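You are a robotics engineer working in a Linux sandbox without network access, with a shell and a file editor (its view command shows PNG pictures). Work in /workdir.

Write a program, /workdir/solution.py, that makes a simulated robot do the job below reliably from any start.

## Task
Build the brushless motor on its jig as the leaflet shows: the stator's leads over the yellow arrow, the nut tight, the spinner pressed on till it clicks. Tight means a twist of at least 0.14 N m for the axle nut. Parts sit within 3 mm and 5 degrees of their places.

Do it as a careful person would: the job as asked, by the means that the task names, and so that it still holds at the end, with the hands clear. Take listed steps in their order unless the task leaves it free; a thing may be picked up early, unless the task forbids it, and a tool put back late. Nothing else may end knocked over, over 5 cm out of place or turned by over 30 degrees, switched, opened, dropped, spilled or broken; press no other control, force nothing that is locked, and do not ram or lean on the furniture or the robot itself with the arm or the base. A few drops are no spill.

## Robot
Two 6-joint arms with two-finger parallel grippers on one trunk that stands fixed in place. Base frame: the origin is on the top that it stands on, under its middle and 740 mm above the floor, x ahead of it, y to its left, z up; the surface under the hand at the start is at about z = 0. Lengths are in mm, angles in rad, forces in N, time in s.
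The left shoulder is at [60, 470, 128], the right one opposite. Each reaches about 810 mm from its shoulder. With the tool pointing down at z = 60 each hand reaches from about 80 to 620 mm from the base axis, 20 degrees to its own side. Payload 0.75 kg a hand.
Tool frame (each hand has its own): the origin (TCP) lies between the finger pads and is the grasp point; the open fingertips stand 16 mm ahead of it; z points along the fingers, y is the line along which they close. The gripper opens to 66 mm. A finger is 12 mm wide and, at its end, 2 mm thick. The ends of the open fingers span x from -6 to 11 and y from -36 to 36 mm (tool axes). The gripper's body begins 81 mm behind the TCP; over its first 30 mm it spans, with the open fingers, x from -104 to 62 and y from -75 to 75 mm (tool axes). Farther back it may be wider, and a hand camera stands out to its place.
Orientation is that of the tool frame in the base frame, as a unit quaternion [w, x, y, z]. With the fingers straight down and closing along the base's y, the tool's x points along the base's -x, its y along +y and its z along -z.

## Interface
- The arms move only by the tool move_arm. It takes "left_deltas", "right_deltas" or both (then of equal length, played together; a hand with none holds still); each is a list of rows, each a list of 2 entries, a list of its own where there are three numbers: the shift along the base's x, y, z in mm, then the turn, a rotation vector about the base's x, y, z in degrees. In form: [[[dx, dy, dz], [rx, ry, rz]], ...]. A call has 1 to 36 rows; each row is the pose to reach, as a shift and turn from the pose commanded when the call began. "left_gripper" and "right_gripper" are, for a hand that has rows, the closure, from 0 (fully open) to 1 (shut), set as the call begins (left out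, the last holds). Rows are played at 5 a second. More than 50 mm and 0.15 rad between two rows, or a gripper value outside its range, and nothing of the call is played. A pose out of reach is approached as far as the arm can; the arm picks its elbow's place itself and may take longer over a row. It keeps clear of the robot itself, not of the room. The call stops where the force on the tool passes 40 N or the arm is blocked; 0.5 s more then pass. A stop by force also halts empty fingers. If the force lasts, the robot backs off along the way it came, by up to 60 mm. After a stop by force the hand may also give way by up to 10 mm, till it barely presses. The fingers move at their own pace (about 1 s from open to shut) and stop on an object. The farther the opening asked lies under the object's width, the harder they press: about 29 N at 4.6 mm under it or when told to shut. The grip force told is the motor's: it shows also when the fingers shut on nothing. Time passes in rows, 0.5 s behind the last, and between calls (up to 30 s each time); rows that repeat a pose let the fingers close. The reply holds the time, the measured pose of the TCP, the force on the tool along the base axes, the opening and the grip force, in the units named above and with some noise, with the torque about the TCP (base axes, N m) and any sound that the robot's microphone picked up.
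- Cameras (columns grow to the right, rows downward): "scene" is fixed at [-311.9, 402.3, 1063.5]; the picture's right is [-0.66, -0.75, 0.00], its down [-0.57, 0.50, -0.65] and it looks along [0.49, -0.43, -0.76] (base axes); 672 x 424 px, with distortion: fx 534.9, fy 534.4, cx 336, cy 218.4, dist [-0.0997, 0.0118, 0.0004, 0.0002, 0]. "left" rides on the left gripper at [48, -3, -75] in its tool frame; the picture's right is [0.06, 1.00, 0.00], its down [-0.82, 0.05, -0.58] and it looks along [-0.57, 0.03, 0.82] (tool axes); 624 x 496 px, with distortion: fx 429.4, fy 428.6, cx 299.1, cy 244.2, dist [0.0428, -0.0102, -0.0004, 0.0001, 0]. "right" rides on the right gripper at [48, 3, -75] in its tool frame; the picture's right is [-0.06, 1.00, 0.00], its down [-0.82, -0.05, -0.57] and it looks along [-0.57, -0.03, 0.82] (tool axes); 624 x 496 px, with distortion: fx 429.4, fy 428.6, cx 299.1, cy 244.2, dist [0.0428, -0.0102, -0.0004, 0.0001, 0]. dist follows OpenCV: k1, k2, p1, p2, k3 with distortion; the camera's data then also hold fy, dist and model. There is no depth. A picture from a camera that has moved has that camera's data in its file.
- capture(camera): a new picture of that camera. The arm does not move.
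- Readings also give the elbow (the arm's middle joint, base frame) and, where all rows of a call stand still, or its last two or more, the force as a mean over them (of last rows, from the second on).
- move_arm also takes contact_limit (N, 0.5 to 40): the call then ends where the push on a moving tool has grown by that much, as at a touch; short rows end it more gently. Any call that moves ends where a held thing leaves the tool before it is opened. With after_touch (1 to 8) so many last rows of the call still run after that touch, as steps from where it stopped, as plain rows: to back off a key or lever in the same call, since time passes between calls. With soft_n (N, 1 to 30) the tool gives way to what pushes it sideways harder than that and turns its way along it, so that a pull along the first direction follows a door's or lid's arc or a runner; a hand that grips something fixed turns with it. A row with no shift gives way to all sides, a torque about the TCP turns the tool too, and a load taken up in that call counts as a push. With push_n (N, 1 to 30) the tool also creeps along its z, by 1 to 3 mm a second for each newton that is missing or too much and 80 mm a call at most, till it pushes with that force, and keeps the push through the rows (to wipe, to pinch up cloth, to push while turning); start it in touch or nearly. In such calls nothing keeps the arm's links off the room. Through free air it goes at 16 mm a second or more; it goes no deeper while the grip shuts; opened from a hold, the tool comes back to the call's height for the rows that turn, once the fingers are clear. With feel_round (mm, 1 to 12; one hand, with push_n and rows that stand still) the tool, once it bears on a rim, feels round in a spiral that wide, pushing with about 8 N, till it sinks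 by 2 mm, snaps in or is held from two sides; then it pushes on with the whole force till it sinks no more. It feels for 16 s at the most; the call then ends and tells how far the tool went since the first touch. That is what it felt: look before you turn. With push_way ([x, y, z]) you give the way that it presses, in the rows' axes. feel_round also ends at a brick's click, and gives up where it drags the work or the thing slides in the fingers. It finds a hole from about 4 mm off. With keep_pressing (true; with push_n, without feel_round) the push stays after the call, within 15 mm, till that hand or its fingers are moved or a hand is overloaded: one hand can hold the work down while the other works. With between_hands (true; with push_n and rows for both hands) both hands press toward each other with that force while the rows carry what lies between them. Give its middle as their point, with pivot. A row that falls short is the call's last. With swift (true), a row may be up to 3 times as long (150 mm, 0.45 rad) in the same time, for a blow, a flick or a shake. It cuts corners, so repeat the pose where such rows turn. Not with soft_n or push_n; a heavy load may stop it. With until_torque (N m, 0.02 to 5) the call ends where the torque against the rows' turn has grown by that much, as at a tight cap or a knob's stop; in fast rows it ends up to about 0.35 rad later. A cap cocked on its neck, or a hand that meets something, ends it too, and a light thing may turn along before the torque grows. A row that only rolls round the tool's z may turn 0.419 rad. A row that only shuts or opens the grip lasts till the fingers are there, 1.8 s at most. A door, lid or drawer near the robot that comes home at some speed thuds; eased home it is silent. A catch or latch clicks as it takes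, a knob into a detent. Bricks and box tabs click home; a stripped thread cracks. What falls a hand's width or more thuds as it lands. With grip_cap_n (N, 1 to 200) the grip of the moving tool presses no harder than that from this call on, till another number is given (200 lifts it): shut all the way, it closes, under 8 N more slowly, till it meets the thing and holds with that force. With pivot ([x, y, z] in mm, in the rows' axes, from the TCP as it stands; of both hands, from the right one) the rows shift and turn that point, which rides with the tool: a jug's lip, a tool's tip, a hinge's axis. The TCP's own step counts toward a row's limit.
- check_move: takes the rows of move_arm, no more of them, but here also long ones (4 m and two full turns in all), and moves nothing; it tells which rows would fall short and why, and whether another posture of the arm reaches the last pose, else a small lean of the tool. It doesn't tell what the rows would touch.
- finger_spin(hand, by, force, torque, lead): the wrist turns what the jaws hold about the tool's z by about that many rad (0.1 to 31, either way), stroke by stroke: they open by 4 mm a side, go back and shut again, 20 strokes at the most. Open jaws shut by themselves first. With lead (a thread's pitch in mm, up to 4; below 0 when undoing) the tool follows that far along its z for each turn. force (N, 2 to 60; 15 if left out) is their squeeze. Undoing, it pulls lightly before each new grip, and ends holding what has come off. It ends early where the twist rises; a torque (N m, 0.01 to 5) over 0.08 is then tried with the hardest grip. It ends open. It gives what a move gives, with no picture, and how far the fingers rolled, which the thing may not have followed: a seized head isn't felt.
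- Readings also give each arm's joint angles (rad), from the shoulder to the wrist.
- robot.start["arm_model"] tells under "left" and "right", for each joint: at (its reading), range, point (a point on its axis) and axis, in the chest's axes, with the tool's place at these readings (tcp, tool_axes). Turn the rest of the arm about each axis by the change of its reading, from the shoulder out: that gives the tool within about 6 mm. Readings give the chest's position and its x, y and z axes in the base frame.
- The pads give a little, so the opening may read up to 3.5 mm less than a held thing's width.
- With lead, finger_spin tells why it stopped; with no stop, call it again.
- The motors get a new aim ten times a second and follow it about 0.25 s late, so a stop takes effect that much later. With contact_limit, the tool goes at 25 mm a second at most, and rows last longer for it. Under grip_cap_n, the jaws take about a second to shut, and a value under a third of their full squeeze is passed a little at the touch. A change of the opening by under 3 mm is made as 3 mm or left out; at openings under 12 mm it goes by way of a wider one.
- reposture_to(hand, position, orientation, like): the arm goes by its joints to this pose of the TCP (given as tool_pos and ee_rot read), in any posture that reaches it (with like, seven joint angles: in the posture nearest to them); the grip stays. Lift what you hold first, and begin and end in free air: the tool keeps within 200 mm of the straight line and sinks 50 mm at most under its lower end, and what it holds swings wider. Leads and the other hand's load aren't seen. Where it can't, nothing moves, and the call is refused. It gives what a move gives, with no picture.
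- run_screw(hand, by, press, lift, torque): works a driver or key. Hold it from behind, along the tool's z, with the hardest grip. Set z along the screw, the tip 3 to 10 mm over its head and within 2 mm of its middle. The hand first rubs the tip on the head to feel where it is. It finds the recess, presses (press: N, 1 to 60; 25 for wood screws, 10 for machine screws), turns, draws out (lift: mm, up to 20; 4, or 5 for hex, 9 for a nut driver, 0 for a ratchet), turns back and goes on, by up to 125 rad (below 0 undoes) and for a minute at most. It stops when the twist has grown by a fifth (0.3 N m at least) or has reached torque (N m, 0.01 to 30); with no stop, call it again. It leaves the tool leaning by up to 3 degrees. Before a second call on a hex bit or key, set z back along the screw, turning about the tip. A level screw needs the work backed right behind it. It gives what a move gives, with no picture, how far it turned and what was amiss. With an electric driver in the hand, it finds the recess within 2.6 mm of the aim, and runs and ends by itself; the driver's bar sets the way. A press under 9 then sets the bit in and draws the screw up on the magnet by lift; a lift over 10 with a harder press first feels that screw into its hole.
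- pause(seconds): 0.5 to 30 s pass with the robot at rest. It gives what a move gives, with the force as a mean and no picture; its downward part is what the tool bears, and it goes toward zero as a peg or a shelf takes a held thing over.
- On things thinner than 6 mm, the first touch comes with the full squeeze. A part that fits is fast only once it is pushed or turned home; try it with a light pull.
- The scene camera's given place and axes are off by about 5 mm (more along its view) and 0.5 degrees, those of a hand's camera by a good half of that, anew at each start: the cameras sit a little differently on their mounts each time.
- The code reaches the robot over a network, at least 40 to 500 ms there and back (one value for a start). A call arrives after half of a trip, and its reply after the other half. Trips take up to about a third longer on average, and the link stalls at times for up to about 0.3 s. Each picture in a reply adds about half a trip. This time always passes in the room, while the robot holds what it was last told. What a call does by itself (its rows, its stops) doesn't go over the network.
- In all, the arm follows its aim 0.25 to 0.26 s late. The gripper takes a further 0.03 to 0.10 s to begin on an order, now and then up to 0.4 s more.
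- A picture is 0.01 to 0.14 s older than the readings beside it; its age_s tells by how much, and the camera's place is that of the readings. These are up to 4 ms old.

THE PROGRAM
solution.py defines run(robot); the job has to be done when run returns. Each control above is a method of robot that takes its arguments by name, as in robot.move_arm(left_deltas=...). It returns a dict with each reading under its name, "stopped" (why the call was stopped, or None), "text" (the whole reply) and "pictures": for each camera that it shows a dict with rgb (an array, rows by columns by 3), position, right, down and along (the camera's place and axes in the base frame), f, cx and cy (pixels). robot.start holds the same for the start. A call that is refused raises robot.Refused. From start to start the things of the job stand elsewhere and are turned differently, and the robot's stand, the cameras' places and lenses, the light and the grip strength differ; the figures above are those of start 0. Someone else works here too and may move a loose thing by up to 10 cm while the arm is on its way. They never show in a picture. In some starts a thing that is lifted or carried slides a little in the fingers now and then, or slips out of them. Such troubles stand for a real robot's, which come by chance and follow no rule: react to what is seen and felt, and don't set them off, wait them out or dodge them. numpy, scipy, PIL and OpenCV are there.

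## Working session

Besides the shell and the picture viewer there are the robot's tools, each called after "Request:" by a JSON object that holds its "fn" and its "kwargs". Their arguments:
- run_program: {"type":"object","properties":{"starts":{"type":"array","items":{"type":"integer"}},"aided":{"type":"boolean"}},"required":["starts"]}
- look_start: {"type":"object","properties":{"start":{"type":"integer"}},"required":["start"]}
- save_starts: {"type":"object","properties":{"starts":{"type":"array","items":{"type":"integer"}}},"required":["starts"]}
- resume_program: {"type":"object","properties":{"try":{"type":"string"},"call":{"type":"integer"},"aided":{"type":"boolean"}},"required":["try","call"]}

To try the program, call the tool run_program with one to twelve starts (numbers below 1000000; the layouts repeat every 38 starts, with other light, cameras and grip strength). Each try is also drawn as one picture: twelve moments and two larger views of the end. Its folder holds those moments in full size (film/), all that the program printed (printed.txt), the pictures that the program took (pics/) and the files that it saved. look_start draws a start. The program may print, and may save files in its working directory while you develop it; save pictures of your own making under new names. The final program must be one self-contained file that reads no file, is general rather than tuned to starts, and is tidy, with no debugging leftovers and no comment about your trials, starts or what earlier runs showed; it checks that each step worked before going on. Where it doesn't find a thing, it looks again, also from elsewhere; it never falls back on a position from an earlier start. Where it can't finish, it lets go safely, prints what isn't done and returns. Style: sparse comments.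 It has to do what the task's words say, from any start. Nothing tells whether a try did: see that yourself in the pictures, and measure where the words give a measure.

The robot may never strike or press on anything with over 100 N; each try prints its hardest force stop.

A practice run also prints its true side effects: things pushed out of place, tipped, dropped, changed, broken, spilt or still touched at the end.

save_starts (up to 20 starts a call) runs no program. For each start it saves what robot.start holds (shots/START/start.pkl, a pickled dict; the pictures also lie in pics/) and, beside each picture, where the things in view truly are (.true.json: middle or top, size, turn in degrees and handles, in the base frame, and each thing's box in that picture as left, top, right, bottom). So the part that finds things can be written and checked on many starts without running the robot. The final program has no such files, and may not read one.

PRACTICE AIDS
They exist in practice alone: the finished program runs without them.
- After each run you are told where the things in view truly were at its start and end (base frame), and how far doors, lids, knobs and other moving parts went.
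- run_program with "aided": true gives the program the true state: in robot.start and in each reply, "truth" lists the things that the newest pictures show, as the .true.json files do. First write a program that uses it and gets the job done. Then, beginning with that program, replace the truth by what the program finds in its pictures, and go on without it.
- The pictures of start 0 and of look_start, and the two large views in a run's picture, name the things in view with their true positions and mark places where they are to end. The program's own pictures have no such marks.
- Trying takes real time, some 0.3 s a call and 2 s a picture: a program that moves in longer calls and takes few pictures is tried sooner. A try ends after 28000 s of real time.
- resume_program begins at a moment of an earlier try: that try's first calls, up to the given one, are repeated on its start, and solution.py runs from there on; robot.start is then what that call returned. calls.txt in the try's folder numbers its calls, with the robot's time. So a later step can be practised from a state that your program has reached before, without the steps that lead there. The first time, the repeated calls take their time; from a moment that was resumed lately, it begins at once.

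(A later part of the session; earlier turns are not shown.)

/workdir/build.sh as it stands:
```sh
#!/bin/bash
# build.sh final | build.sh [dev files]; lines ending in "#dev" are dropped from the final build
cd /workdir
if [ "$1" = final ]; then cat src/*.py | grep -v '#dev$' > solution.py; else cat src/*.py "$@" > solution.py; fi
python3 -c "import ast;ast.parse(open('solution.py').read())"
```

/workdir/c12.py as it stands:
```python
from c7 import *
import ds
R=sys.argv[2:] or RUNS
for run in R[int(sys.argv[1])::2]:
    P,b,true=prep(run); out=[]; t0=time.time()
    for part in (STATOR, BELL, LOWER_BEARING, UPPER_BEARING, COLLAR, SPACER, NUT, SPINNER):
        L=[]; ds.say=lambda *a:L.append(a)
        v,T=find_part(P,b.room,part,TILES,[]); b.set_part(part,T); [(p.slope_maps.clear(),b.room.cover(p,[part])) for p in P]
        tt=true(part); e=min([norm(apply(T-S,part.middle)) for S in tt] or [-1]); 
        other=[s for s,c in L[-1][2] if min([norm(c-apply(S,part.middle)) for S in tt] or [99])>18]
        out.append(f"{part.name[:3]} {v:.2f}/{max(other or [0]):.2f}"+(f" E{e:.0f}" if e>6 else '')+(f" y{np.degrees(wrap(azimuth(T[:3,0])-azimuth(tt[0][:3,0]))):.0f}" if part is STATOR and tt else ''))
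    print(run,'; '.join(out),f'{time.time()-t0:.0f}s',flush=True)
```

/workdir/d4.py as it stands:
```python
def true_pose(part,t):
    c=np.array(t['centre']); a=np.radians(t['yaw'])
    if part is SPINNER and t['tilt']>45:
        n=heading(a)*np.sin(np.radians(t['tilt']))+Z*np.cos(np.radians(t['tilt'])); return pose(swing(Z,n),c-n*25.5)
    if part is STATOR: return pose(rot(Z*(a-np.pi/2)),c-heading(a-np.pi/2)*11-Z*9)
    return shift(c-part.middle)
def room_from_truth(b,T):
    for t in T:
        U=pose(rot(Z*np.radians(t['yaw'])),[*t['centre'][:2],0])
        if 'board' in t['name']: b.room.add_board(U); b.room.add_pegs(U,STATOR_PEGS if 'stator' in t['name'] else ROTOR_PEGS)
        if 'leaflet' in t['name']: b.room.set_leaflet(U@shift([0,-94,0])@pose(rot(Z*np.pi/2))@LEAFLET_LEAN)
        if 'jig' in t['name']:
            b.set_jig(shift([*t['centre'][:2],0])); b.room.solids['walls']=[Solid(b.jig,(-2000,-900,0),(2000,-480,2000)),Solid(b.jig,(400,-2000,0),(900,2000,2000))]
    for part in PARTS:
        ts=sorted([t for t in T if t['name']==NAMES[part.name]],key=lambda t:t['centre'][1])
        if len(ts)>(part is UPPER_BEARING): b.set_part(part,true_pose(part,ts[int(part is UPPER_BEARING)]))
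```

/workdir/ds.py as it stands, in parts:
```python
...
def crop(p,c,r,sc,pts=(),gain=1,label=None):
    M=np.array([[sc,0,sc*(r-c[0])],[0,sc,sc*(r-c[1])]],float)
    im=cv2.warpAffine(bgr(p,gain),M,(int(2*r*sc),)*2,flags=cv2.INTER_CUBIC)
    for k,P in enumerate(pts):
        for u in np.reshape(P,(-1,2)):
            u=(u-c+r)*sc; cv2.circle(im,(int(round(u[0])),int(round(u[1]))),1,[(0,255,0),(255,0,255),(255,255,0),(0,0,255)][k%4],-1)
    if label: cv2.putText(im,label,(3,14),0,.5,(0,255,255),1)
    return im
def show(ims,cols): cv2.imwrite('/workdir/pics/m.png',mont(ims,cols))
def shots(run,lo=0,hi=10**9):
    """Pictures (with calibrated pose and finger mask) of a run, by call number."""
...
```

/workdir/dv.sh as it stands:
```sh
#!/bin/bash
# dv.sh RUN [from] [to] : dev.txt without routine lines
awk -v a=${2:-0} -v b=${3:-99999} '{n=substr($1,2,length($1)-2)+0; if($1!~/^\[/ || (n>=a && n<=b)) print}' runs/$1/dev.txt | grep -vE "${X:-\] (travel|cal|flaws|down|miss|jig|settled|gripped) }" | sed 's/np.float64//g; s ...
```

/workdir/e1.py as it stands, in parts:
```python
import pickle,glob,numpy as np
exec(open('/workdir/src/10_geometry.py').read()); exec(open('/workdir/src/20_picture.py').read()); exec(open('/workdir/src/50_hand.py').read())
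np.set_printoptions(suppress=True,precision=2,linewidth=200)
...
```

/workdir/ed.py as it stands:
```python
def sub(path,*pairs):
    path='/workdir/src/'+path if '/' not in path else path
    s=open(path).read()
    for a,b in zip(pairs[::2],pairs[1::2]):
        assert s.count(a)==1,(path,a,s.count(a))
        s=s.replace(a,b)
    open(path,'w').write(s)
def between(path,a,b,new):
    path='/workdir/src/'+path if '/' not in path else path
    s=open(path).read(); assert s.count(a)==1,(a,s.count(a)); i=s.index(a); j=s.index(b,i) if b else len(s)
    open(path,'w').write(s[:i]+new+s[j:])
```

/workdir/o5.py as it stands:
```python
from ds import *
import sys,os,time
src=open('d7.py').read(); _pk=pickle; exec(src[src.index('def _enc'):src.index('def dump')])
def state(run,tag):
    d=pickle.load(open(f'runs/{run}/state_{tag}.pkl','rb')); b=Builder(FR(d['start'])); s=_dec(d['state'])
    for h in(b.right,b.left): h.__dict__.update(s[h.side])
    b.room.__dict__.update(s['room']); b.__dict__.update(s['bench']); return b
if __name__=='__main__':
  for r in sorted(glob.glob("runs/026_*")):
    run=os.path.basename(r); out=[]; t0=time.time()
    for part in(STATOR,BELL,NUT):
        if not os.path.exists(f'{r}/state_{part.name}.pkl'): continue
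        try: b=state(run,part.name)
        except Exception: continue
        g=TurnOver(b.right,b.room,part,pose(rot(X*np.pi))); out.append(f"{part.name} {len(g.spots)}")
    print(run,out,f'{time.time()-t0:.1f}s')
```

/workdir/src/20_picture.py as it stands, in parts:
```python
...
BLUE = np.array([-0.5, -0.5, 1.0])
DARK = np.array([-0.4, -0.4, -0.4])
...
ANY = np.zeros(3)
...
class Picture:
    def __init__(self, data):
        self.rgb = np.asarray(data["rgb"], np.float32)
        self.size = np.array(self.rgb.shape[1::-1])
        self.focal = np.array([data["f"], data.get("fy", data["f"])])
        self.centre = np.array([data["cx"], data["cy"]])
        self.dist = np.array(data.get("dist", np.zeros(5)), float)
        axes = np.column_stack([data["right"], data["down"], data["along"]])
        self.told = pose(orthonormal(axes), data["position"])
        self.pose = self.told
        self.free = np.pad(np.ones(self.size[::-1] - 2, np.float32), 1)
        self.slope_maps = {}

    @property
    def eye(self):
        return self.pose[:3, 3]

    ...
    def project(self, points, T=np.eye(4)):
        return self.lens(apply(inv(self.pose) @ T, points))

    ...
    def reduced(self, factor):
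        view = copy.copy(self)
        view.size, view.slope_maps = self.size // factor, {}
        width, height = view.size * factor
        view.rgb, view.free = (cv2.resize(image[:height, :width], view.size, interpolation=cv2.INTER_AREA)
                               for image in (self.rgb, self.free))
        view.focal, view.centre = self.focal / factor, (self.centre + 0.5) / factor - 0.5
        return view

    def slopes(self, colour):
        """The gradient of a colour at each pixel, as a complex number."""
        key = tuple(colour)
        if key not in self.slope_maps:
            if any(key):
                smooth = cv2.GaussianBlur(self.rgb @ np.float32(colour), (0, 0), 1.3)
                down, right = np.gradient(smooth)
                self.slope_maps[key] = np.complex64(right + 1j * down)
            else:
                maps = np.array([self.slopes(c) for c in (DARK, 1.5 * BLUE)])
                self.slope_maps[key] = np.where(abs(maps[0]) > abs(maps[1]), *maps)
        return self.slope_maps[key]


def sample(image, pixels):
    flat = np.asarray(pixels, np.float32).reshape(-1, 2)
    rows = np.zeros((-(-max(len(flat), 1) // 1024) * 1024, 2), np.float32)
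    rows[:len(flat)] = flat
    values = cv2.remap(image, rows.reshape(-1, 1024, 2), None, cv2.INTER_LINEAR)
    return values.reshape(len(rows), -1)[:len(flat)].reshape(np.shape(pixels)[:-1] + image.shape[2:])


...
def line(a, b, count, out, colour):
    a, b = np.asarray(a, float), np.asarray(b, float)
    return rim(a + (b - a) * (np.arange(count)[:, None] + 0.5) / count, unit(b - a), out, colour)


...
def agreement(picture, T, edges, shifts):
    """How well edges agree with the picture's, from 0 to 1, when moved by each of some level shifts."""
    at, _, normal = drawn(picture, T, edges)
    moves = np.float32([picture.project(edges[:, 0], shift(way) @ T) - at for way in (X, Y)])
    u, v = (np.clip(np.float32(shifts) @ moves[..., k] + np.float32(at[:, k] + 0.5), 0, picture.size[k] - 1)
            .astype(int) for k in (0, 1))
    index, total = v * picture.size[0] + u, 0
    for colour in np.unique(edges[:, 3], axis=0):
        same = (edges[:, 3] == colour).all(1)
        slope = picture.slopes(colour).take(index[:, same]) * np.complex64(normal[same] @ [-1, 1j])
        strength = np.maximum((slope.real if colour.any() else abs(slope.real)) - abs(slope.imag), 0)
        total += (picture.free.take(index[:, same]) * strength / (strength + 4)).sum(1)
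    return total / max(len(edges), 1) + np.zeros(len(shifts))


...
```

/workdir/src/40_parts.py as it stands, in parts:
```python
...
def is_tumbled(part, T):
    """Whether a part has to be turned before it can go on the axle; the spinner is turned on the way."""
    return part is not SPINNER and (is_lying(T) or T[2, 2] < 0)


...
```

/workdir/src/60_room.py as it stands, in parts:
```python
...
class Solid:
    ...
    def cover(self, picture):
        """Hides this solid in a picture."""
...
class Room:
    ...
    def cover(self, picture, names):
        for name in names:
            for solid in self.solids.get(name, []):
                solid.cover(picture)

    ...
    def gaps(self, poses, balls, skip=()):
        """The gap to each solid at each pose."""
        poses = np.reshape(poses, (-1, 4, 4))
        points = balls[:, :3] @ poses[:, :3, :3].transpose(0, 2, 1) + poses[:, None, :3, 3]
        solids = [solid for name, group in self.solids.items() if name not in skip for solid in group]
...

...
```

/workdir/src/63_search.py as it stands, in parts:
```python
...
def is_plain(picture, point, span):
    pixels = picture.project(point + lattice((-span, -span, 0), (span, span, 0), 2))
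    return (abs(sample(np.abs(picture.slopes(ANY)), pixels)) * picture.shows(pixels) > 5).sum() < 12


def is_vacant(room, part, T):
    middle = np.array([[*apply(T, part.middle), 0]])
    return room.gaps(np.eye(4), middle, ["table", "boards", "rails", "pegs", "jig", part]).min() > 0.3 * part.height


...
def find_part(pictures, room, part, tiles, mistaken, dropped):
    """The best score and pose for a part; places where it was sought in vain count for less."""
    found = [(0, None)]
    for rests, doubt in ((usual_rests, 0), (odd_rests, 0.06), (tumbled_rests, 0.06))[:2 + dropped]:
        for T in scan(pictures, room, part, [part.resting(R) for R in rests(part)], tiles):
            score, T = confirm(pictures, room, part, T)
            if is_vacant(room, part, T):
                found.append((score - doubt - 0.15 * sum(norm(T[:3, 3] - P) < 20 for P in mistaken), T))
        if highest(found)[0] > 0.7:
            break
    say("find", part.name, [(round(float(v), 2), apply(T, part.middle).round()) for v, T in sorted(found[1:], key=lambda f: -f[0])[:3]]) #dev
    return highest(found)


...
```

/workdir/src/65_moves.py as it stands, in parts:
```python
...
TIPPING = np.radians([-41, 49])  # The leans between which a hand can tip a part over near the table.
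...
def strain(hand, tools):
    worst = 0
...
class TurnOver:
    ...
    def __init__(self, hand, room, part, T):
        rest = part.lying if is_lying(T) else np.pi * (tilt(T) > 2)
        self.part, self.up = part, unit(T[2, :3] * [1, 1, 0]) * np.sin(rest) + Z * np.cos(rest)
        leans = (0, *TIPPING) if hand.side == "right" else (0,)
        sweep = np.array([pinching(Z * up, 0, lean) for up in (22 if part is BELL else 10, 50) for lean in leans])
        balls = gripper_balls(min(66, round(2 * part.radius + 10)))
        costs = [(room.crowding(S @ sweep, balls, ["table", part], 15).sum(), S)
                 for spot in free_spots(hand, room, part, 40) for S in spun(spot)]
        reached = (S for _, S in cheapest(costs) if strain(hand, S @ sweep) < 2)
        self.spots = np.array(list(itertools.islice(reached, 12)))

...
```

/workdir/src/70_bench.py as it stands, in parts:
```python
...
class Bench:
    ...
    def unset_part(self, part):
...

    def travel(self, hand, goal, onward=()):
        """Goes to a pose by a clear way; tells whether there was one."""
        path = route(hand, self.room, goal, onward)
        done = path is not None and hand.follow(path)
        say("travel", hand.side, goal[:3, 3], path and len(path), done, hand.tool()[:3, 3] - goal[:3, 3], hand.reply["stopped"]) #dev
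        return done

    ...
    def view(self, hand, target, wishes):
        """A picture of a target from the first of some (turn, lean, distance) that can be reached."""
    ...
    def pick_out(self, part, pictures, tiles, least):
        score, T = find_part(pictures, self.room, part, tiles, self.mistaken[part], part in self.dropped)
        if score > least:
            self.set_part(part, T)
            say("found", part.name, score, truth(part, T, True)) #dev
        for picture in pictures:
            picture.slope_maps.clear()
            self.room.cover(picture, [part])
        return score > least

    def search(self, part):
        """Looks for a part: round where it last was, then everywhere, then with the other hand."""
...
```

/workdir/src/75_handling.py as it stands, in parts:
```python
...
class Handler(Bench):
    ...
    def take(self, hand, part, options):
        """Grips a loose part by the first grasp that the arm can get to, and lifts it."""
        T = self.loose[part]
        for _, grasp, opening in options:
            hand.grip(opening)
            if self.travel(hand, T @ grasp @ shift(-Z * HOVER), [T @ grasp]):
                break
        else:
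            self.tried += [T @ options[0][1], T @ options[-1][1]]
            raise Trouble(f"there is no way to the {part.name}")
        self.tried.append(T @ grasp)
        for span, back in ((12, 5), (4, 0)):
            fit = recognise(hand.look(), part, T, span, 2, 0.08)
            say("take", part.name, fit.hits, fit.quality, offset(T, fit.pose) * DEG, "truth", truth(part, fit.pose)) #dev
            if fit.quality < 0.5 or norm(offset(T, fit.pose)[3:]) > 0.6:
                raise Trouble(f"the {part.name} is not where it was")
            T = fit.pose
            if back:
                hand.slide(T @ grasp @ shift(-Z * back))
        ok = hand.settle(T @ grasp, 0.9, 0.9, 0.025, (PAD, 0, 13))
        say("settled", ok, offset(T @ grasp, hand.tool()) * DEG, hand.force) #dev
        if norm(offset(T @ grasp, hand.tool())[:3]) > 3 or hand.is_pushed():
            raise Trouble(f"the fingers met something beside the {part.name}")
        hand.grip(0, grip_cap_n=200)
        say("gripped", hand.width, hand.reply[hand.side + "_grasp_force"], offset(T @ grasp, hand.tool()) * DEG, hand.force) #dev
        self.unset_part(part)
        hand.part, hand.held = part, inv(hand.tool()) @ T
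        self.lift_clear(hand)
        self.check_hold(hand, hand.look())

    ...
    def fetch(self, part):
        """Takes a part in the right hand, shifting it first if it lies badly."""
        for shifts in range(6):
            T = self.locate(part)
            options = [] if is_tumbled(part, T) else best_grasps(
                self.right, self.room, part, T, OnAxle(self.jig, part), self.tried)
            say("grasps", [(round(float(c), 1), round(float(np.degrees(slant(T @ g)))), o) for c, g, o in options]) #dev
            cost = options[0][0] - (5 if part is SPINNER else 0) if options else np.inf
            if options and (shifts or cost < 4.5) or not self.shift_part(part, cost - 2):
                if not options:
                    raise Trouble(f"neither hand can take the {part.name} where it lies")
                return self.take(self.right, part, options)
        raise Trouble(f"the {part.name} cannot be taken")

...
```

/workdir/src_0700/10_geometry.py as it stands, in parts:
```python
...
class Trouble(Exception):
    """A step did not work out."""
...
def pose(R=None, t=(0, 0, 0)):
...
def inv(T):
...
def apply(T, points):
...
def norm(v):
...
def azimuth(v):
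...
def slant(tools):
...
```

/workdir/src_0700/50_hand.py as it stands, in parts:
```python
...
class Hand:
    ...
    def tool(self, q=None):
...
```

```bash
cd /workdir && python - <<'E'
from ed import *
sub('65_moves.py','if strain(hand, S @ sweep) < 2)','if strain(hand, S @ sweep) < 1)',
 'leans = (0, *TIPPING) if hand.side == "right" else (0,)','leans = np.linspace(*TIPPING, 4) if hand.side == "right" else [0]')
sub('63_search.py','''    middle = np.array([[*apply(T, part.middle), 0]])
    return room.gaps(np.eye(4), middle, ["table", "boards", "rails", "pegs", "jig", part]).min() > 0.3 * part.height
''','''    skip = ["table", "boards", "pegs", "jig", part] + ["rails"] * (not is_tumbled(part, T))
    return room.gaps(np.eye(4), np.array([[*apply(T, part.middle), 0]]), skip).min() > 0.3 * part.height
''')
sub('70_bench.py','''    def travel(self, hand, goal, onward=()):''','''    def doubt(self, part):
        """Takes it that a part is not where it was thought to be."""
        self.mistaken[part].append(self.loose[part][:3, 3])
        self.unset_part(part)

    def travel(self, hand, goal, onward=()):''','''            self.unset_part(part)
            self.mistaken[part].append(T[:3, 3])
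''','''            self.doubt(part)
''')
sub('75_handling.py','''                if not options:
                    raise Trouble(f"neither hand can take''','''                if not options:
                    self.doubt(part)
                    raise Trouble(f"neither hand can take''')
E
grep -n "def recover" -A7 src/75_handling.py; grep -n "miss = self.inspect" src/80_job.py
```

```text
172:    def recover(self, part):
173-        if part not in self.loose:
174-            self.last_seen[part] = min((hand.tool()[:3, 3] for hand in (self.left, self.right)), key=lambda P: P[2])
175-        self.free_hands()
176-        self.ready(self.right)
177-
178-    def put_back(self, hand):
179-        """Returns the held part to where it was taken from, or else lowers it straight down."""
173:                miss = self.inspect(part) if self.tried and part not in self.loose else None
```

```bash
cd /workdir && python - <<'E'
from ed import *
sub('63_search.py','''                found.append((score - doubt - 0.15 * sum(norm(T[:3, 3] - P) < 20 for P in mistaken), T))
''','''                misses = sum(norm(T[:3, 3] - P) < 20 for P in mistaken)
                found.append((score - doubt - 0.15 * min(misses, 2), T))
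''')
E
cat > rep.sh <<'E'
#!/bin/bash
# rep.sh PREFIX : troubles, wrench peaks, snaps
for r in runs/$1*; do echo "== ${r#runs/} $(grep -c . $r/dev.txt) $(grep '] time' $r/dev.txt | tail -1) $(grep -c 'SOUND heard snap' $r/dev.txt)snap $(grep wrench $r/dev.txt | python3 -c "
import sys,re
for l in sys.stdin:
    v=eval(re.search(r'\[[-0-9, ]+\](?= )',l[l.index('wrench'):])[0]); print('wrench',len(v),max(v),end=' ')")"; grep -E "TROUBLE|TUMBLED|Error|SOUND" $r/dev.txt | grep -v 'heard snap' | cut -c1-120; cat $r/printed.txt 2>/dev/null | head -3; done
E
chmod +x rep.sh; ./build.sh devlog.py d7.py; cp -r src src_0840
```

```text
(no output)
```

Request:
{"fn": "run_program", "kwargs": {"starts": [66,67,71,74,75,78,79,80,81,82,83,84], "aided": true}}

```text
start 66: the program did not end by itself; ended at 103 s after 96 calls; force stops 0; side effects: none; picture: runs/028_start66/film.png
truly, at the start (base frame, mm): wound stator middle [336.0, 102.0, 21.0], turned 65.0 degrees; ball bearing middle [233.0, 101.0, 23.0], turned -101.0 degrees; ball bearing middle [213.0, -2.0, 23.0], turned -101.0 degrees; brass spacer middle [306.0, -20.0, 24.0], turned -101.0 degrees; rotor bell middle [224.0, -211.0, 21.0], turned -156.0 degrees; axle collar middle [308.0, -336.0, 22.0], turned -80.0 degrees; axle nut middle [382.0, -438.0, 19.0], turned 142.0 degrees; spinner cap middle [216.0, -310.0, 19.0], turned -97.0 degrees; rotor parts board middle [370.0, -371.0, 17.0], turned -80.0 degrees; motor jig middle [330.0, -150.0, 43.0], turned -90.0 degrees; motor leaflet middle [593.0, -142.0, 133.0], turned -90.0 degrees
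truly, at the end (base frame, mm): wound stator middle [336.0, 102.0, 21.0], turned 65.0 degrees; ball bearing middle [233.0, 101.0, 23.0], turned -101.0 degrees; ball bearing middle [213.0, -2.0, 23.0], turned -101.0 degrees; brass spacer middle [306.0, -20.0, 24.0], turned -101.0 degrees; rotor bell middle [224.0, -211.0, 21.0], turned -156.0 degrees; axle collar middle [308.0, -336.0, 22.0], turned -80.0 degrees; axle nut middle [382.0, -438.0, 19.0], turned 142.0 degrees; spinner cap middle [216.0, -310.0, 19.0], turned -97.0 degrees; rotor parts board middle [370.0, -371.0, 17.0], turned -80.0 degrees; motor leaflet middle [593.0, -142.0, 133.0], turned -90.0 degrees; motor jig middle [330.0, -150.0, 43.0], turned -90.0 degrees

start 67: the simulator could not run this start; take another

start 71: the program ran to its end; ended at 979 s after 586 calls; force stops 0; side effects: none; picture: runs/028_start71/film.png
truly, at the start (base frame, mm): wound stator middle [127.0, 21.0, 9.0], turned -143.0 degrees; ball bearing middle [176.0, 86.0, 23.0], turned -71.0 degrees; ball bearing middle [211.0, -13.0, 23.0], turned -71.0 degrees; brass spacer middle [300.0, 18.0, 24.0], turned -71.0 degrees; rotor bell middle [421.0, -260.0, 33.0], turned -108.0 degrees; axle collar middle [323.0, -292.0, 22.0], turned -89.0 degrees; axle nut middle [440.0, -185.0, 7.0], turned -126.0 degrees; spinner cap middle [387.0, -379.0, 31.0], turned -68.0 degrees; stator parts board middle [246.0, 52.0, 17.0], turned -71.0 degrees; motor jig middle [330.0, -150.0, 43.0], turned -90.0 degrees; rotor parts board middle [379.0, -336.0, 17.0], turned -89.0 degrees; motor leaflet middle [607.0, -194.0, 133.0], turned -91.0 degrees
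truly, at the end (base frame, mm): wound stator middle [319.0, -150.0, 34.0], turned -90.0 degrees; rotor bell middle [330.0, -149.0, 50.0], turned -92.0 degrees; axle nut middle [330.0, -150.0, 86.0], turned 54.0 degrees; spinner cap middle [330.0, -149.0, 89.0], turned 156.0 degrees; rotor parts board middle [379.0, -336.0, 17.0], turned -89.0 degrees; motor jig middle [330.0, -150.0, 43.0], turned -90.0 degrees; motor leaflet middle [607.0, -194.0, 133.0], turned -91.0 degrees

start 74: the program ran to its end; ended at 831 s after 566 calls; force stops 0; side effects: none; picture: runs/028_start74/film.png
truly, at the start (base frame, mm): wound stator middle [161.0, -119.0, 9.0], turned 52.0 degrees; ball bearing middle [271.0, 47.0, 23.0], turned -99.0 degrees; ball bearing middle [254.0, -57.0, 23.0], turned -99.0 degrees; brass spacer middle [347.0, -72.0, 24.0], turned -99.0 degrees; rotor bell middle [416.0, -218.0, 21.0], turned -93.0 degrees; axle collar middle [302.0, -354.0, 22.0], turned -126.0 degrees; axle nut middle [180.0, -246.0, 7.0], turned 27.0 degrees; spinner cap middle [212.0, -506.0, 19.0], turned -91.0 degrees; rotor parts board middle [320.0, -423.0, 17.0], turned -126.0 degrees; motor jig middle [280.0, -200.0, 43.0], turned -90.0 degrees; motor leaflet middle [565.0, -194.0, 133.0], turned -90.0 degrees
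truly, at the end (base frame, mm): wound stator middle [269.0, -200.0, 34.0], turned -90.0 degrees; rotor bell middle [281.0, -200.0, 50.0], turned -78.0 degrees; spinner cap middle [281.0, -199.0, 90.0], turned -58.0 degrees; rotor parts board middle [320.0, -423.0, 17.0], turned -126.0 degrees; motor jig middle [280.0, -200.0, 43.0], turned -90.0 degrees; motor leaflet middle [565.0, -194.0, 133.0], turned -90.0 degrees

start 75: the program ran to its end; ended at 863 s after 589 calls; force stops 0; side effects: none; picture: runs/028_start75/film.png
truly, at the start (base frame, mm): wound stator middle [337.0, 102.0, 23.0], turned 85.0 degrees; ball bearing middle [249.0, 109.0, 23.0], turned -61.0 degrees; ball bearing middle [299.0, 17.0, 23.0], turned -61.0 degrees; brass spacer middle [383.0, 63.0, 24.0], turned -61.0 degrees; rotor bell middle [201.0, -86.0, 21.0], turned 79.0 degrees; axle collar middle [304.0, -287.0, 22.0], turned -97.0 degrees; axle nut middle [76.0, -289.0, 7.0], turned 178.0 degrees; spinner cap middle [441.0, -90.0, 19.0], turned -9.0 degrees; stator parts board middle [323.0, 88.0, 17.0], turned -61.0 degrees; motor jig middle [330.0, -150.0, 43.0], turned -90.0 degrees; rotor parts board middle [354.0, -338.0, 17.0], turned -97.0 degrees; motor leaflet middle [597.0, -173.0, 133.0], turned -90.0 degrees
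truly, at the end (base frame, mm): wound stator middle [319.0, -150.0, 34.0], turned -92.0 degrees; brass spacer middle [330.0, -150.0, 56.0], turned -84.0 degrees; rotor bell middle [330.0, -150.0, 50.0], turned 63.0 degrees; spinner cap middle [330.0, -150.0, 90.0], turned 98.0 degrees; rotor parts board middle [354.0, -338.0, 17.0], turned -97.0 degrees; motor jig middle [330.0, -150.0, 43.0], turned -90.0 degrees; motor leaflet middle [597.0, -173.0, 133.0], turned -90.0 degrees; stator parts board middle [324.0, 88.0, 17.0], turned -61.0 degrees

start 78: the simulator could not run this start; take another

start 79: the program ran to its end; ended at 806 s after 512 calls; force stops 0; side effects: none; picture: runs/028_start79/film.png
truly, at the start (base frame, mm): wound stator middle [226.0, 51.0, 9.0], turned 175.0 degrees; ball bearing middle [348.0, 119.0, 23.0], turned -106.0 degrees; ball bearing middle [320.0, 18.0, 23.0], turned -106.0 degrees; brass spacer middle [411.0, -8.0, 24.0], turned -106.0 degrees; rotor bell middle [278.0, -457.0, 27.0], turned -97.0 degrees; axle collar middle [296.0, -295.0, 22.0], turned -90.0 degrees; axle nut middle [241.0, -341.0, 7.0], turned 129.0 degrees; spinner cap middle [444.0, -183.0, 19.0], turned 147.0 degrees; rotor parts board middle [350.0, -340.0, 17.0], turned -90.0 degrees; motor jig middle [330.0, -150.0, 43.0], turned -90.0 degrees; motor leaflet middle [619.0, -150.0, 133.0], turned -90.0 degrees
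truly, at the end (base frame, mm): wound stator middle [320.0, -150.0, 34.0], turned -90.0 degrees; rotor bell middle [330.0, -150.0, 50.0], turned -126.0 degrees; spinner cap middle [330.0, -150.0, 89.0], turned -8.0 degrees; rotor parts board middle [350.0, -340.0, 17.0], turned -90.0 degrees; motor jig middle [330.0, -150.0, 43.0], turned -90.0 degrees; motor leaflet middle [619.0, -150.0, 133.0], turned -90.0 degrees

start 80: the program did not end by itself; ended at 106 s after 96 calls; force stops 0; side effects: none; picture: runs/028_start80/film.png
truly, at the start (base frame, mm): wound stator middle [275.0, 161.0, 9.0], turned 77.0 degrees; ball bearing middle [339.0, 106.0, 23.0], turned -98.0 degrees; ball bearing middle [325.0, 2.0, 23.0], turned -98.0 degrees; brass spacer middle [419.0, -11.0, 24.0], turned -98.0 degrees; rotor bell middle [456.0, -132.0, 21.0], turned -11.0 degrees; axle collar middle [252.0, -337.0, 22.0], turned -71.0 degrees; axle nut middle [134.0, -159.0, 7.0], turned -61.0 degrees; spinner cap middle [280.0, -415.0, 32.0], turned 105.0 degrees; stator parts board middle [386.0, 44.0, 17.0], turned -98.0 degrees; motor jig middle [330.0, -150.0, 43.0], turned -90.0 degrees; rotor parts board middle [319.0, -363.0, 17.0], turned -71.0 degrees; motor leaflet middle [613.0, -103.0, 133.0], turned -90.0 degrees
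truly, at the end (base frame, mm): wound stator middle [275.0, 161.0, 9.0], turned 77.0 degrees; ball bearing middle [339.0, 106.0, 23.0], turned -98.0 degrees; ball bearing middle [325.0, 2.0, 23.0], turned -98.0 degrees; brass spacer middle [419.0, -11.0, 24.0], turned -98.0 degrees; rotor bell middle [456.0, -132.0, 21.0], turned -11.0 degrees; axle collar middle [252.0, -337.0, 22.0], turned -71.0 degrees; axle nut middle [134.0, -159.0, 7.0], turned -61.0 degrees; spinner cap middle [280.0, -415.0, 32.0], turned 105.0 degrees; rotor parts board middle [319.0, -363.0, 17.0], turned -71.0 degrees; motor jig middle [330.0, -150.0, 43.0], turned -90.0 degrees

start 81: the simulator could not run this start; take another

start 82: the simulator could not run this start; take another

start 83: the simulator could not run this start; take another

start 84: the simulator could not run this start; take another
```

```bash
cd /workdir; free -m; cat /sys/fs/cgroup/memory.max /sys/fs/cgroup/memory.peak /sys/fs/cgroup/memory.events 2>/dev/null; cat mem.sh; ls runs/028_start66 runs/028_start67 2>&1 | head -20; tail -3 runs/028_start66/dev.txt | cut -c1-200; tail -3 runs/028_start80/dev.txt | cut -c1-200; cat runs/028_start66/printed.txt | tail; df -h /workdir | tail -1; du -sh runs; ./rep.sh 028
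```

```text
               total        used        free      shared  buff/cache   available
Mem:            3984         377        3330          13         510        3607
Swap:              0           0           0
#!/bin/bash
for i in $(seq 1 200); do echo "$(date +%T) $(free -m | awk '/Mem/{print $3}') $(cat /sys/fs/cgroup/memory.current 2>/dev/null) $(ps -eo rss,cmd | grep -i python | grep -v grep | awk '{printf "%d ",$1/1024}')"; sleep 15; done > /tmp/mem.txt
runs/028_start66:
calls.txt
dev.txt
film
film.png
pics
printed.txt
solution.py

runs/028_start67:
dev.txt
pics
printed.txt
solution.py
[95] travel right [ 424.9 -509.7  228.0] 5 True [ 0.2 -1.7  1.4] None
[96] board 0.8397591 [(104, 0.25), (148, 0.37), (98, 0.24), (270, 0.61)]
[96] board 0.8223982 [(133, 0.39), (73, 0.22), (254, 0.71), (99, 0.27)]
[95] travel right [ 422.7 -509.4  233.6] 5 True [-0.5 -0.5  1.1] None
[96] board 0.8556831 [(108, 0.28), (131, 0.35), (136, 0.36), (275, 0.71)]
[96] board 0.79895896 [(137, 0.36), (181, 0.54), (256, 0.71), (112, 0.29)]
/dev/vda        252G  8.8G   73G  11% /
7.3G	runs
== 028_start66 45  0snap 
== 028_start67 59  0snap 
== 028_start71 385 [586] time 1717.39 144.85 1snap wrench 11 25 wrench 15 23 
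[107] TROUBLE the fingers met something beside the stator
[490] TROUBLE the spinner is not where it was
== 028_start74 382 [566] time 1530.8 131.53 1snap wrench 4 22 
[368] TROUBLE the nut is not where it was
== 028_start75 373 [589] time 1629.84 158.38 1snap wrench 35 27 
[365] TROUBLE the nut is not where it was
== 028_start78 45  0snap 
== 028_start79 351 [512] time 1549.89 125.57 1snap wrench 16 24 
== 028_start80 45  0snap 
== 028_start81 45  0snap 
== 028_start82 47  0snap 
== 028_start83 45  0snap 
== 028_start84 45  0snap 
```

```bash
cd /workdir && dmesg 2>/dev/null | grep -iE "out of memory|killed process" | tail -4 | cut -c1-170; cat c7.py; sed -i 's/find_part(P,b.room,part,TILES,\[\])/find_part(P,b.room,part,TILES,[],False)/' c12.py; cat >> c12.py <<'E'
import resource; print('peak MB',resource.getrusage(0).ru_maxrss//1024)
E
python c12.py 0 028_start71; python -c "
import resource,cv2,numpy,scipy.optimize,scipy.ndimage,scipy.spatial.transform; print(resource.getrusage(0).ru_maxrss//1024)"; X='\] (travel|cal|flaws|miss|jig|down) ' ./dv.sh 028_start71 97 125 | grep '^\['
```

```text
from ds import *
import sys,json,time,os
exec(open('d4.py').read())
NAMES={'stator':'wound stator','lower bearing':'ball bearing','upper bearing':'ball bearing','spacer':'brass spacer','rotor bell':'rotor bell','collar':'axle collar','nut':'axle nut','spinner':'spinner cap'}
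def prep(run):
    """survey pictures, bench with fixtures, truth list in the program's frame"""
    P,d=shots(run,'survey'); P=[p for p in P if p.n>d['survey'][0]]
    if 'things' in d: things=d['things']
    else:
        seen={}
        for l in d['log']:
            if l[0]<=d['survey'][1]:
                for t in l[3].get('truth',[]): seen[(t['name'],tuple(np.round(np.array(t['centre'])/25)) if 'bearing' in t['name'] else 0)]=t
        things=list(seen.values())
    j=np.array([*[t for t in things+d['start']['truth'] if t['name']=='motor jig'][0]['centre'][:2],0])
    J0=d.get('jig0',shift(j)); F=J0@shift(-j)
    b=Bench(FR(d['start'])); cache=f'runs/{run}/fix.pkl'
    if os.path.exists(cache): L,B,W=pickle.load(open(cache,'rb'))
    else:
        sc=scene_of(d); J=find_jig(sc); L=shift(J0[:3,3]-J[:3,3])@find_leaflet(sc,J); B=None
    b.set_jig(J0); b.room.set_leaflet(L)
    for p in P: b.room.cover(p,['robot','leaflet','axle'])
    if B is None:
        plan=wood_plan(P); B=find_boards(P,plan); W=table_reach(plan[305:],PLAN[305:,0,0]),table_reach(plan[:,95::-1].T,PLAN[0,95::-1,1]); pickle.dump((L,B,W),open(cache,'wb'))
    for T in B: b.room.add_board(T)
    b.room.set_walls(*W); b.boards=B
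    def true(part): return [F@true_pose(part,t) for t in things if t['name']==NAMES[part.name]]
    return P,b,true
RUNS=[r for r in sorted(os.listdir('runs')) if r[:3] in('012','013','018','019') and os.path.exists(f'runs/{r}/log.pkl') or r in('014_start25','014_start31')]
if __name__=='__main__':
  part=SPINNER
  for run in RUNS:
    P,b,true=prep(run); c=apply(true(part)[0],part.middle); out=[]
    for q in PARTS[:-1]:
        for k,T in enumerate(true(q)): b.room.solids[q.name+str(k)]=part_solids(q,T)
    for k in (2,3,4):
        t0=time.time(); R=[p.reduced(k) for p in P]; found=[]
        for Q in TILES:
            Q=Q+Z*b.room.ground(Q)
            for p in best_views(R,Q,25,3): found+=[best_shift(p,part.shape,shift(Q)@T,36) for T in usual_rests(part)]
        ch=[]
        for s,T in sorted(found,key=lambda f:-f[0]):
            if all(norm(apply(T-S,part.middle))>18 for _,S in ch) and is_vacant(b.room,part,T): ch.append((s,T))
            if len(ch)==25: break
        good=[i for i,(s,T) in enumerate(ch) if norm(apply(T,part.middle)-c)<15]
        out.append(f"k{k}: rank {good[:1]} {ch[good[0]][0] if good else 0:.2f} top {ch[0][0]:.2f} {ch[1][0]:.2f} {time.time()-t0:.0f}s")
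    print(run,' | '.join(out),flush=True)
028_start71 sta 0.92/0.34 y1; rot 0.86/0.25; low 0.92/0.00; upp 0.90/0.40; col 0.83/0.24; spa 0.79/0.30; nut 0.89/0.44; spi 0.81/0.44 40s
peak MB 556
90
[100] locate stator 72 1.0 [ 3.8 -1.3 -4.2 -0.5 -2.5 -0.3] truth [ 0.7  3.  -0. ] T1/0
[100] grasps [(1.1, 15, 61), (1.8, 23, 61), (2.5, 22, 61), (2.5, 22, 61), (2.6, 23, 61), (2.6, 15, 55), (2.8, 30, 61), (2.9, 15, 55), (3.5, 30, 61), (3.5, 30, 61), (3.5, 
[104] take stator 95 0.99 [-1.2  0.5 -0.5  0.1  1.8  0.1] truth [ 1.   1.7 -0.6] T1/0
[106] take stator 88 1.0 [-0.1 -0.2  0.4 -0.3 -0.1  0.0] truth [ 1.2  1.6 -0.2] T1/0
[107] settled False [-3.3 -0.3 -7.6 -0.5 -0.1  0.1] [ 2.2  0.6 13.1]
[107] TROUBLE the fingers met something beside the stator
[113] locate stator 72 1.0 [ 0.4 -0.3 -0.2  0.1 -0.2  0.1] truth [0.8 3.2 0.1] T1/0
[113] grasps [(2.5, 22, 61), (3.1, 15, 61), (3.5, 30, 61), (3.9, 23, 61), (4.0, 22, 55), (4.5, 23, 61), (4.6, 23, 61), (4.9, 30, 61), (5.0, 30, 55), (7.3, 30, 61), (7.5, 
[117] take stator 91 0.99 [-1.5  0.8 -0.7  0.2  1.0  0.1] truth [ 1.1  1.6 -0.5] T0/0
[119] take stator 90 0.99 [ 0.1 -0.4  0.6 -0.3 -0.1 -0.1] truth [1.4 1.9 0.1] T0/0
[120] settled True [ 0.1 -0.5  0.6  0.1  0.4  0.3] [2.0 4.7 1.2]
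[121] gripped 45.4 29.9 [-0.1 -0.6  0.7  0.1  0.4  0.3] [2.7 7.2 4.2]
[123] hold stator 45.4 83 0.99 [-0.5  0.3  0.2 -0.4 -1.3  0.2] truth [1.4 1.4 0.5] T1/1
```

```bash
cd /workdir && python - <<'E'
from ed import *
between('20_picture.py','    def slopes(self, colour):','\n\ndef sample','''    @functools.lru_cache(20)
    def slopes(self, colour):
        """The gradient of a colour at each pixel, as a complex number."""
        if not any(colour):
            dark, blue = (self.slopes(tuple(c)) for c in (DARK, 1.5 * BLUE))
            return np.where(abs(dark) > abs(blue), dark, blue)
        down, right = np.gradient(cv2.GaussianBlur(self.rgb @ np.float32(colour), (0, 0), 1.3))
        return np.complex64(right + 1j * down)
''')
sub('20_picture.py','        self.slope_maps = {}\n','','view.size, view.slope_maps = self.size // factor, {}','view.size = self.size // factor','picture.slopes(colour).take','picture.slopes(tuple(colour)).take')
sub('63_search.py','picture.slopes(ANY)','picture.slopes(tuple(ANY))')
sub('70_bench.py','            picture.slope_maps.clear()\n','')
sub('/workdir/c12.py','(p.slope_maps.clear(),b.room.cover(p,[part]))','b.room.cover(p,[part])')
E
python c12.py 0 028_start71
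cat > h7.py <<'E'
from o5 import *
ims=[]
for a in sys.argv[1:]:
    run,n,tag=a.split(':'); n=int(n); b=state(run,tag); P,d=shots(run,n-3,n); p=P[-1]; pts=[]
    for k,(T,half,top) in b.room.tops.items():
        if k!='jig':
            pts.append(p.project(np.concatenate([line((*a,z),(*c,z),60,X,ANY)[:,0] for z in(0,12) for a,c in[((-90,-95),(90,-95)),((90,-95),(90,95)),((90,95),(-90,95)),((-90,95),(-90,-95))]]),T))
    L={l[0]:l for l in d['log']}; tool=p.pose@inv(p.seat); print(run,p.n,tool[:3,3].round(1),np.degrees(slant(tool)).round(),[ (t['name'],t['centre'],t.get('yaw',t.get('turn'))) for t in p.truth if 'stator' in t['name']],[(T[:3,3].round(1),np.degrees(azimuth(T[:3,0])).round(1)) for k,(T,_,_) in b.room.tops.items()])
    ims.append(crop(p,np.array([312,248]),312,.9,pts,1.2,f'{run} {p.n}'))
show(ims,2)
E
python h7.py 028_start71:106:stator 026_start54:104:stator 022_start77:107:stator 023_start44:145:stator
```

```text
028_start71 sta 0.92/0.34 y1; rot 0.86/0.25; low 0.92/0.00; upp 0.90/0.40; col 0.83/0.24; spa 0.79/0.30; nut 0.89/0.44; spi 0.81/0.44 41s
peak MB 300
028_start71 106 [146.5   6.8  29.7] 14.0 [('wound stator', [127.0, 21.0, 9.0], -143.0), ('stator parts board', [246.0, 52.0, 17.0], -71.0)] [(array([ 330.9, -154.3,    0. ]), np.float64(0.3)), (array([246.4,  48.6,   0.4]), np.float64(-71.0)), (array([ 378.9, -340.5,    2.8]), np.float64(-89.0))]
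026_start54 104 [116.2  44.9  21.7] 29.0 [('wound stator', [105.0, 39.0, 9.0], 32.0), ('stator parts board', [219.0, 73.0, 17.0], -78.0)] [(array([ 288.5, -147. ,    0. ]), np.float64(1.0)), (array([ 311.3, -337. ,    1.6]), np.float64(-89.2)), (array([223.7,  75.5,   0.4]), np.float64(-77.9))]
022_start77 106 [131.8  53.2  28.6] 30.0 [('wound stator', [109.0, 65.0, 9.0], -124.0), ('stator parts board', [250.0, 66.0, 17.0], -60.0)] [(array([ 326.3, -152.9,    0. ]), np.float64(0.2)), (array([ 331.7, -361.4,    1.1]), np.float64(-61.8)), (array([246.2,  63.4,   0.7]), np.float64(-60.5))]Traceback (most recent call last):
  File "/workdir/h7.py", line 4, in <module>
    run,n,tag=a.split(':'); n=int(n); b=state(run,tag); P,d=shots(run,n-3,n); p=P[-1]; pts=[]
                                                                                ~^^^^
IndexError: list index out of range
```

View /workdir/pics/m.png

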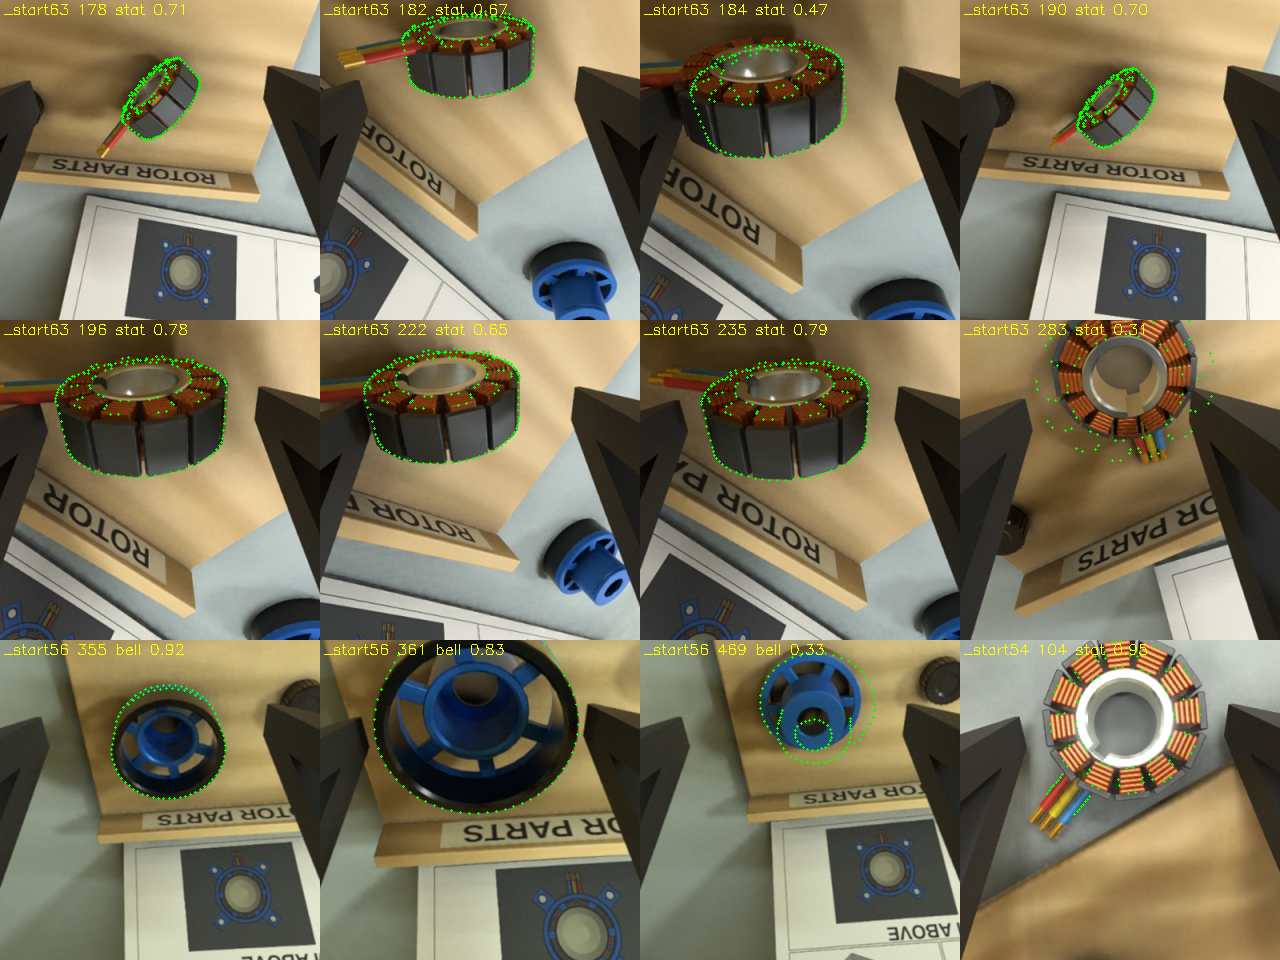

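```bash
cd /workdir && sed -i 's/shots(run,n-3,n)/shots(run,n-16,n)/' h7.py && python h7.py 028_start71:106:stator 026_start54:104:stator 022_start77:107:stator 023_start44:145:stator | tail -1 | cut -c1-200;  X='\] (travel|cal|flaws|miss|jig|down) ' ./dv.sh 023_start44 128 146 | grep '^\['; X='\] (travel|cal|flaws|miss|jig|down) ' ./dv.sh 022_start77 99 108 | grep '^\['
```

```text
023_start44 131 [365.4 146.6  27.8] 38.0 [('wound stator', [376.0, 142.0, 9.0], -58.0), ('stator parts board', [210.0, 67.0, 17.0], -124.0)] [(array([ 316.7, -146.2,    0. ]), np.float64(0.2)), (array
[129] take stator 87 0.99 [-1.7 -0.5 -1.4  0.1  0.0  0.1] truth [ 1.8 -0.4 -1.3] T1/0
[131] take stator 88 1.0 [ 0.2 -0.1  0.1  0.0  0.1  0.0] truth [ 1.5 -0.4 -1.2] T1/0
[145] settled False [-4.9  1.3 -3.6 -0.2 -1.9  0.3] [-1.0 -3.2  2.0]
[145] TROUBLE the fingers met something beside the stator
[100] locate stator 71 0.99 [-0.1 -1.0 -1.0  0.2  1.7 -0.3] truth [ 0.5  2.2 -0. ] T1/0
[100] grasps [(2.9, 30, 61), (4.4, 30, 55)]
[104] take stator 88 1.0 [-0.4  1.1 -0.2  0.1  0.1  0.3] truth [0.3 0.8 0.1] T1/0
[106] take stator 85 0.98 [-0.0  0.1  0.6  0.2  0.1  0.0] truth [0.2 0.7 0.7] T0/0
[107] settled False [-3.2 -2.7 -9.5 -1.1 -0.0  0.4] [ 5.3  1.3 13.5]
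[107] TROUBLE the fingers met something beside the stator
```

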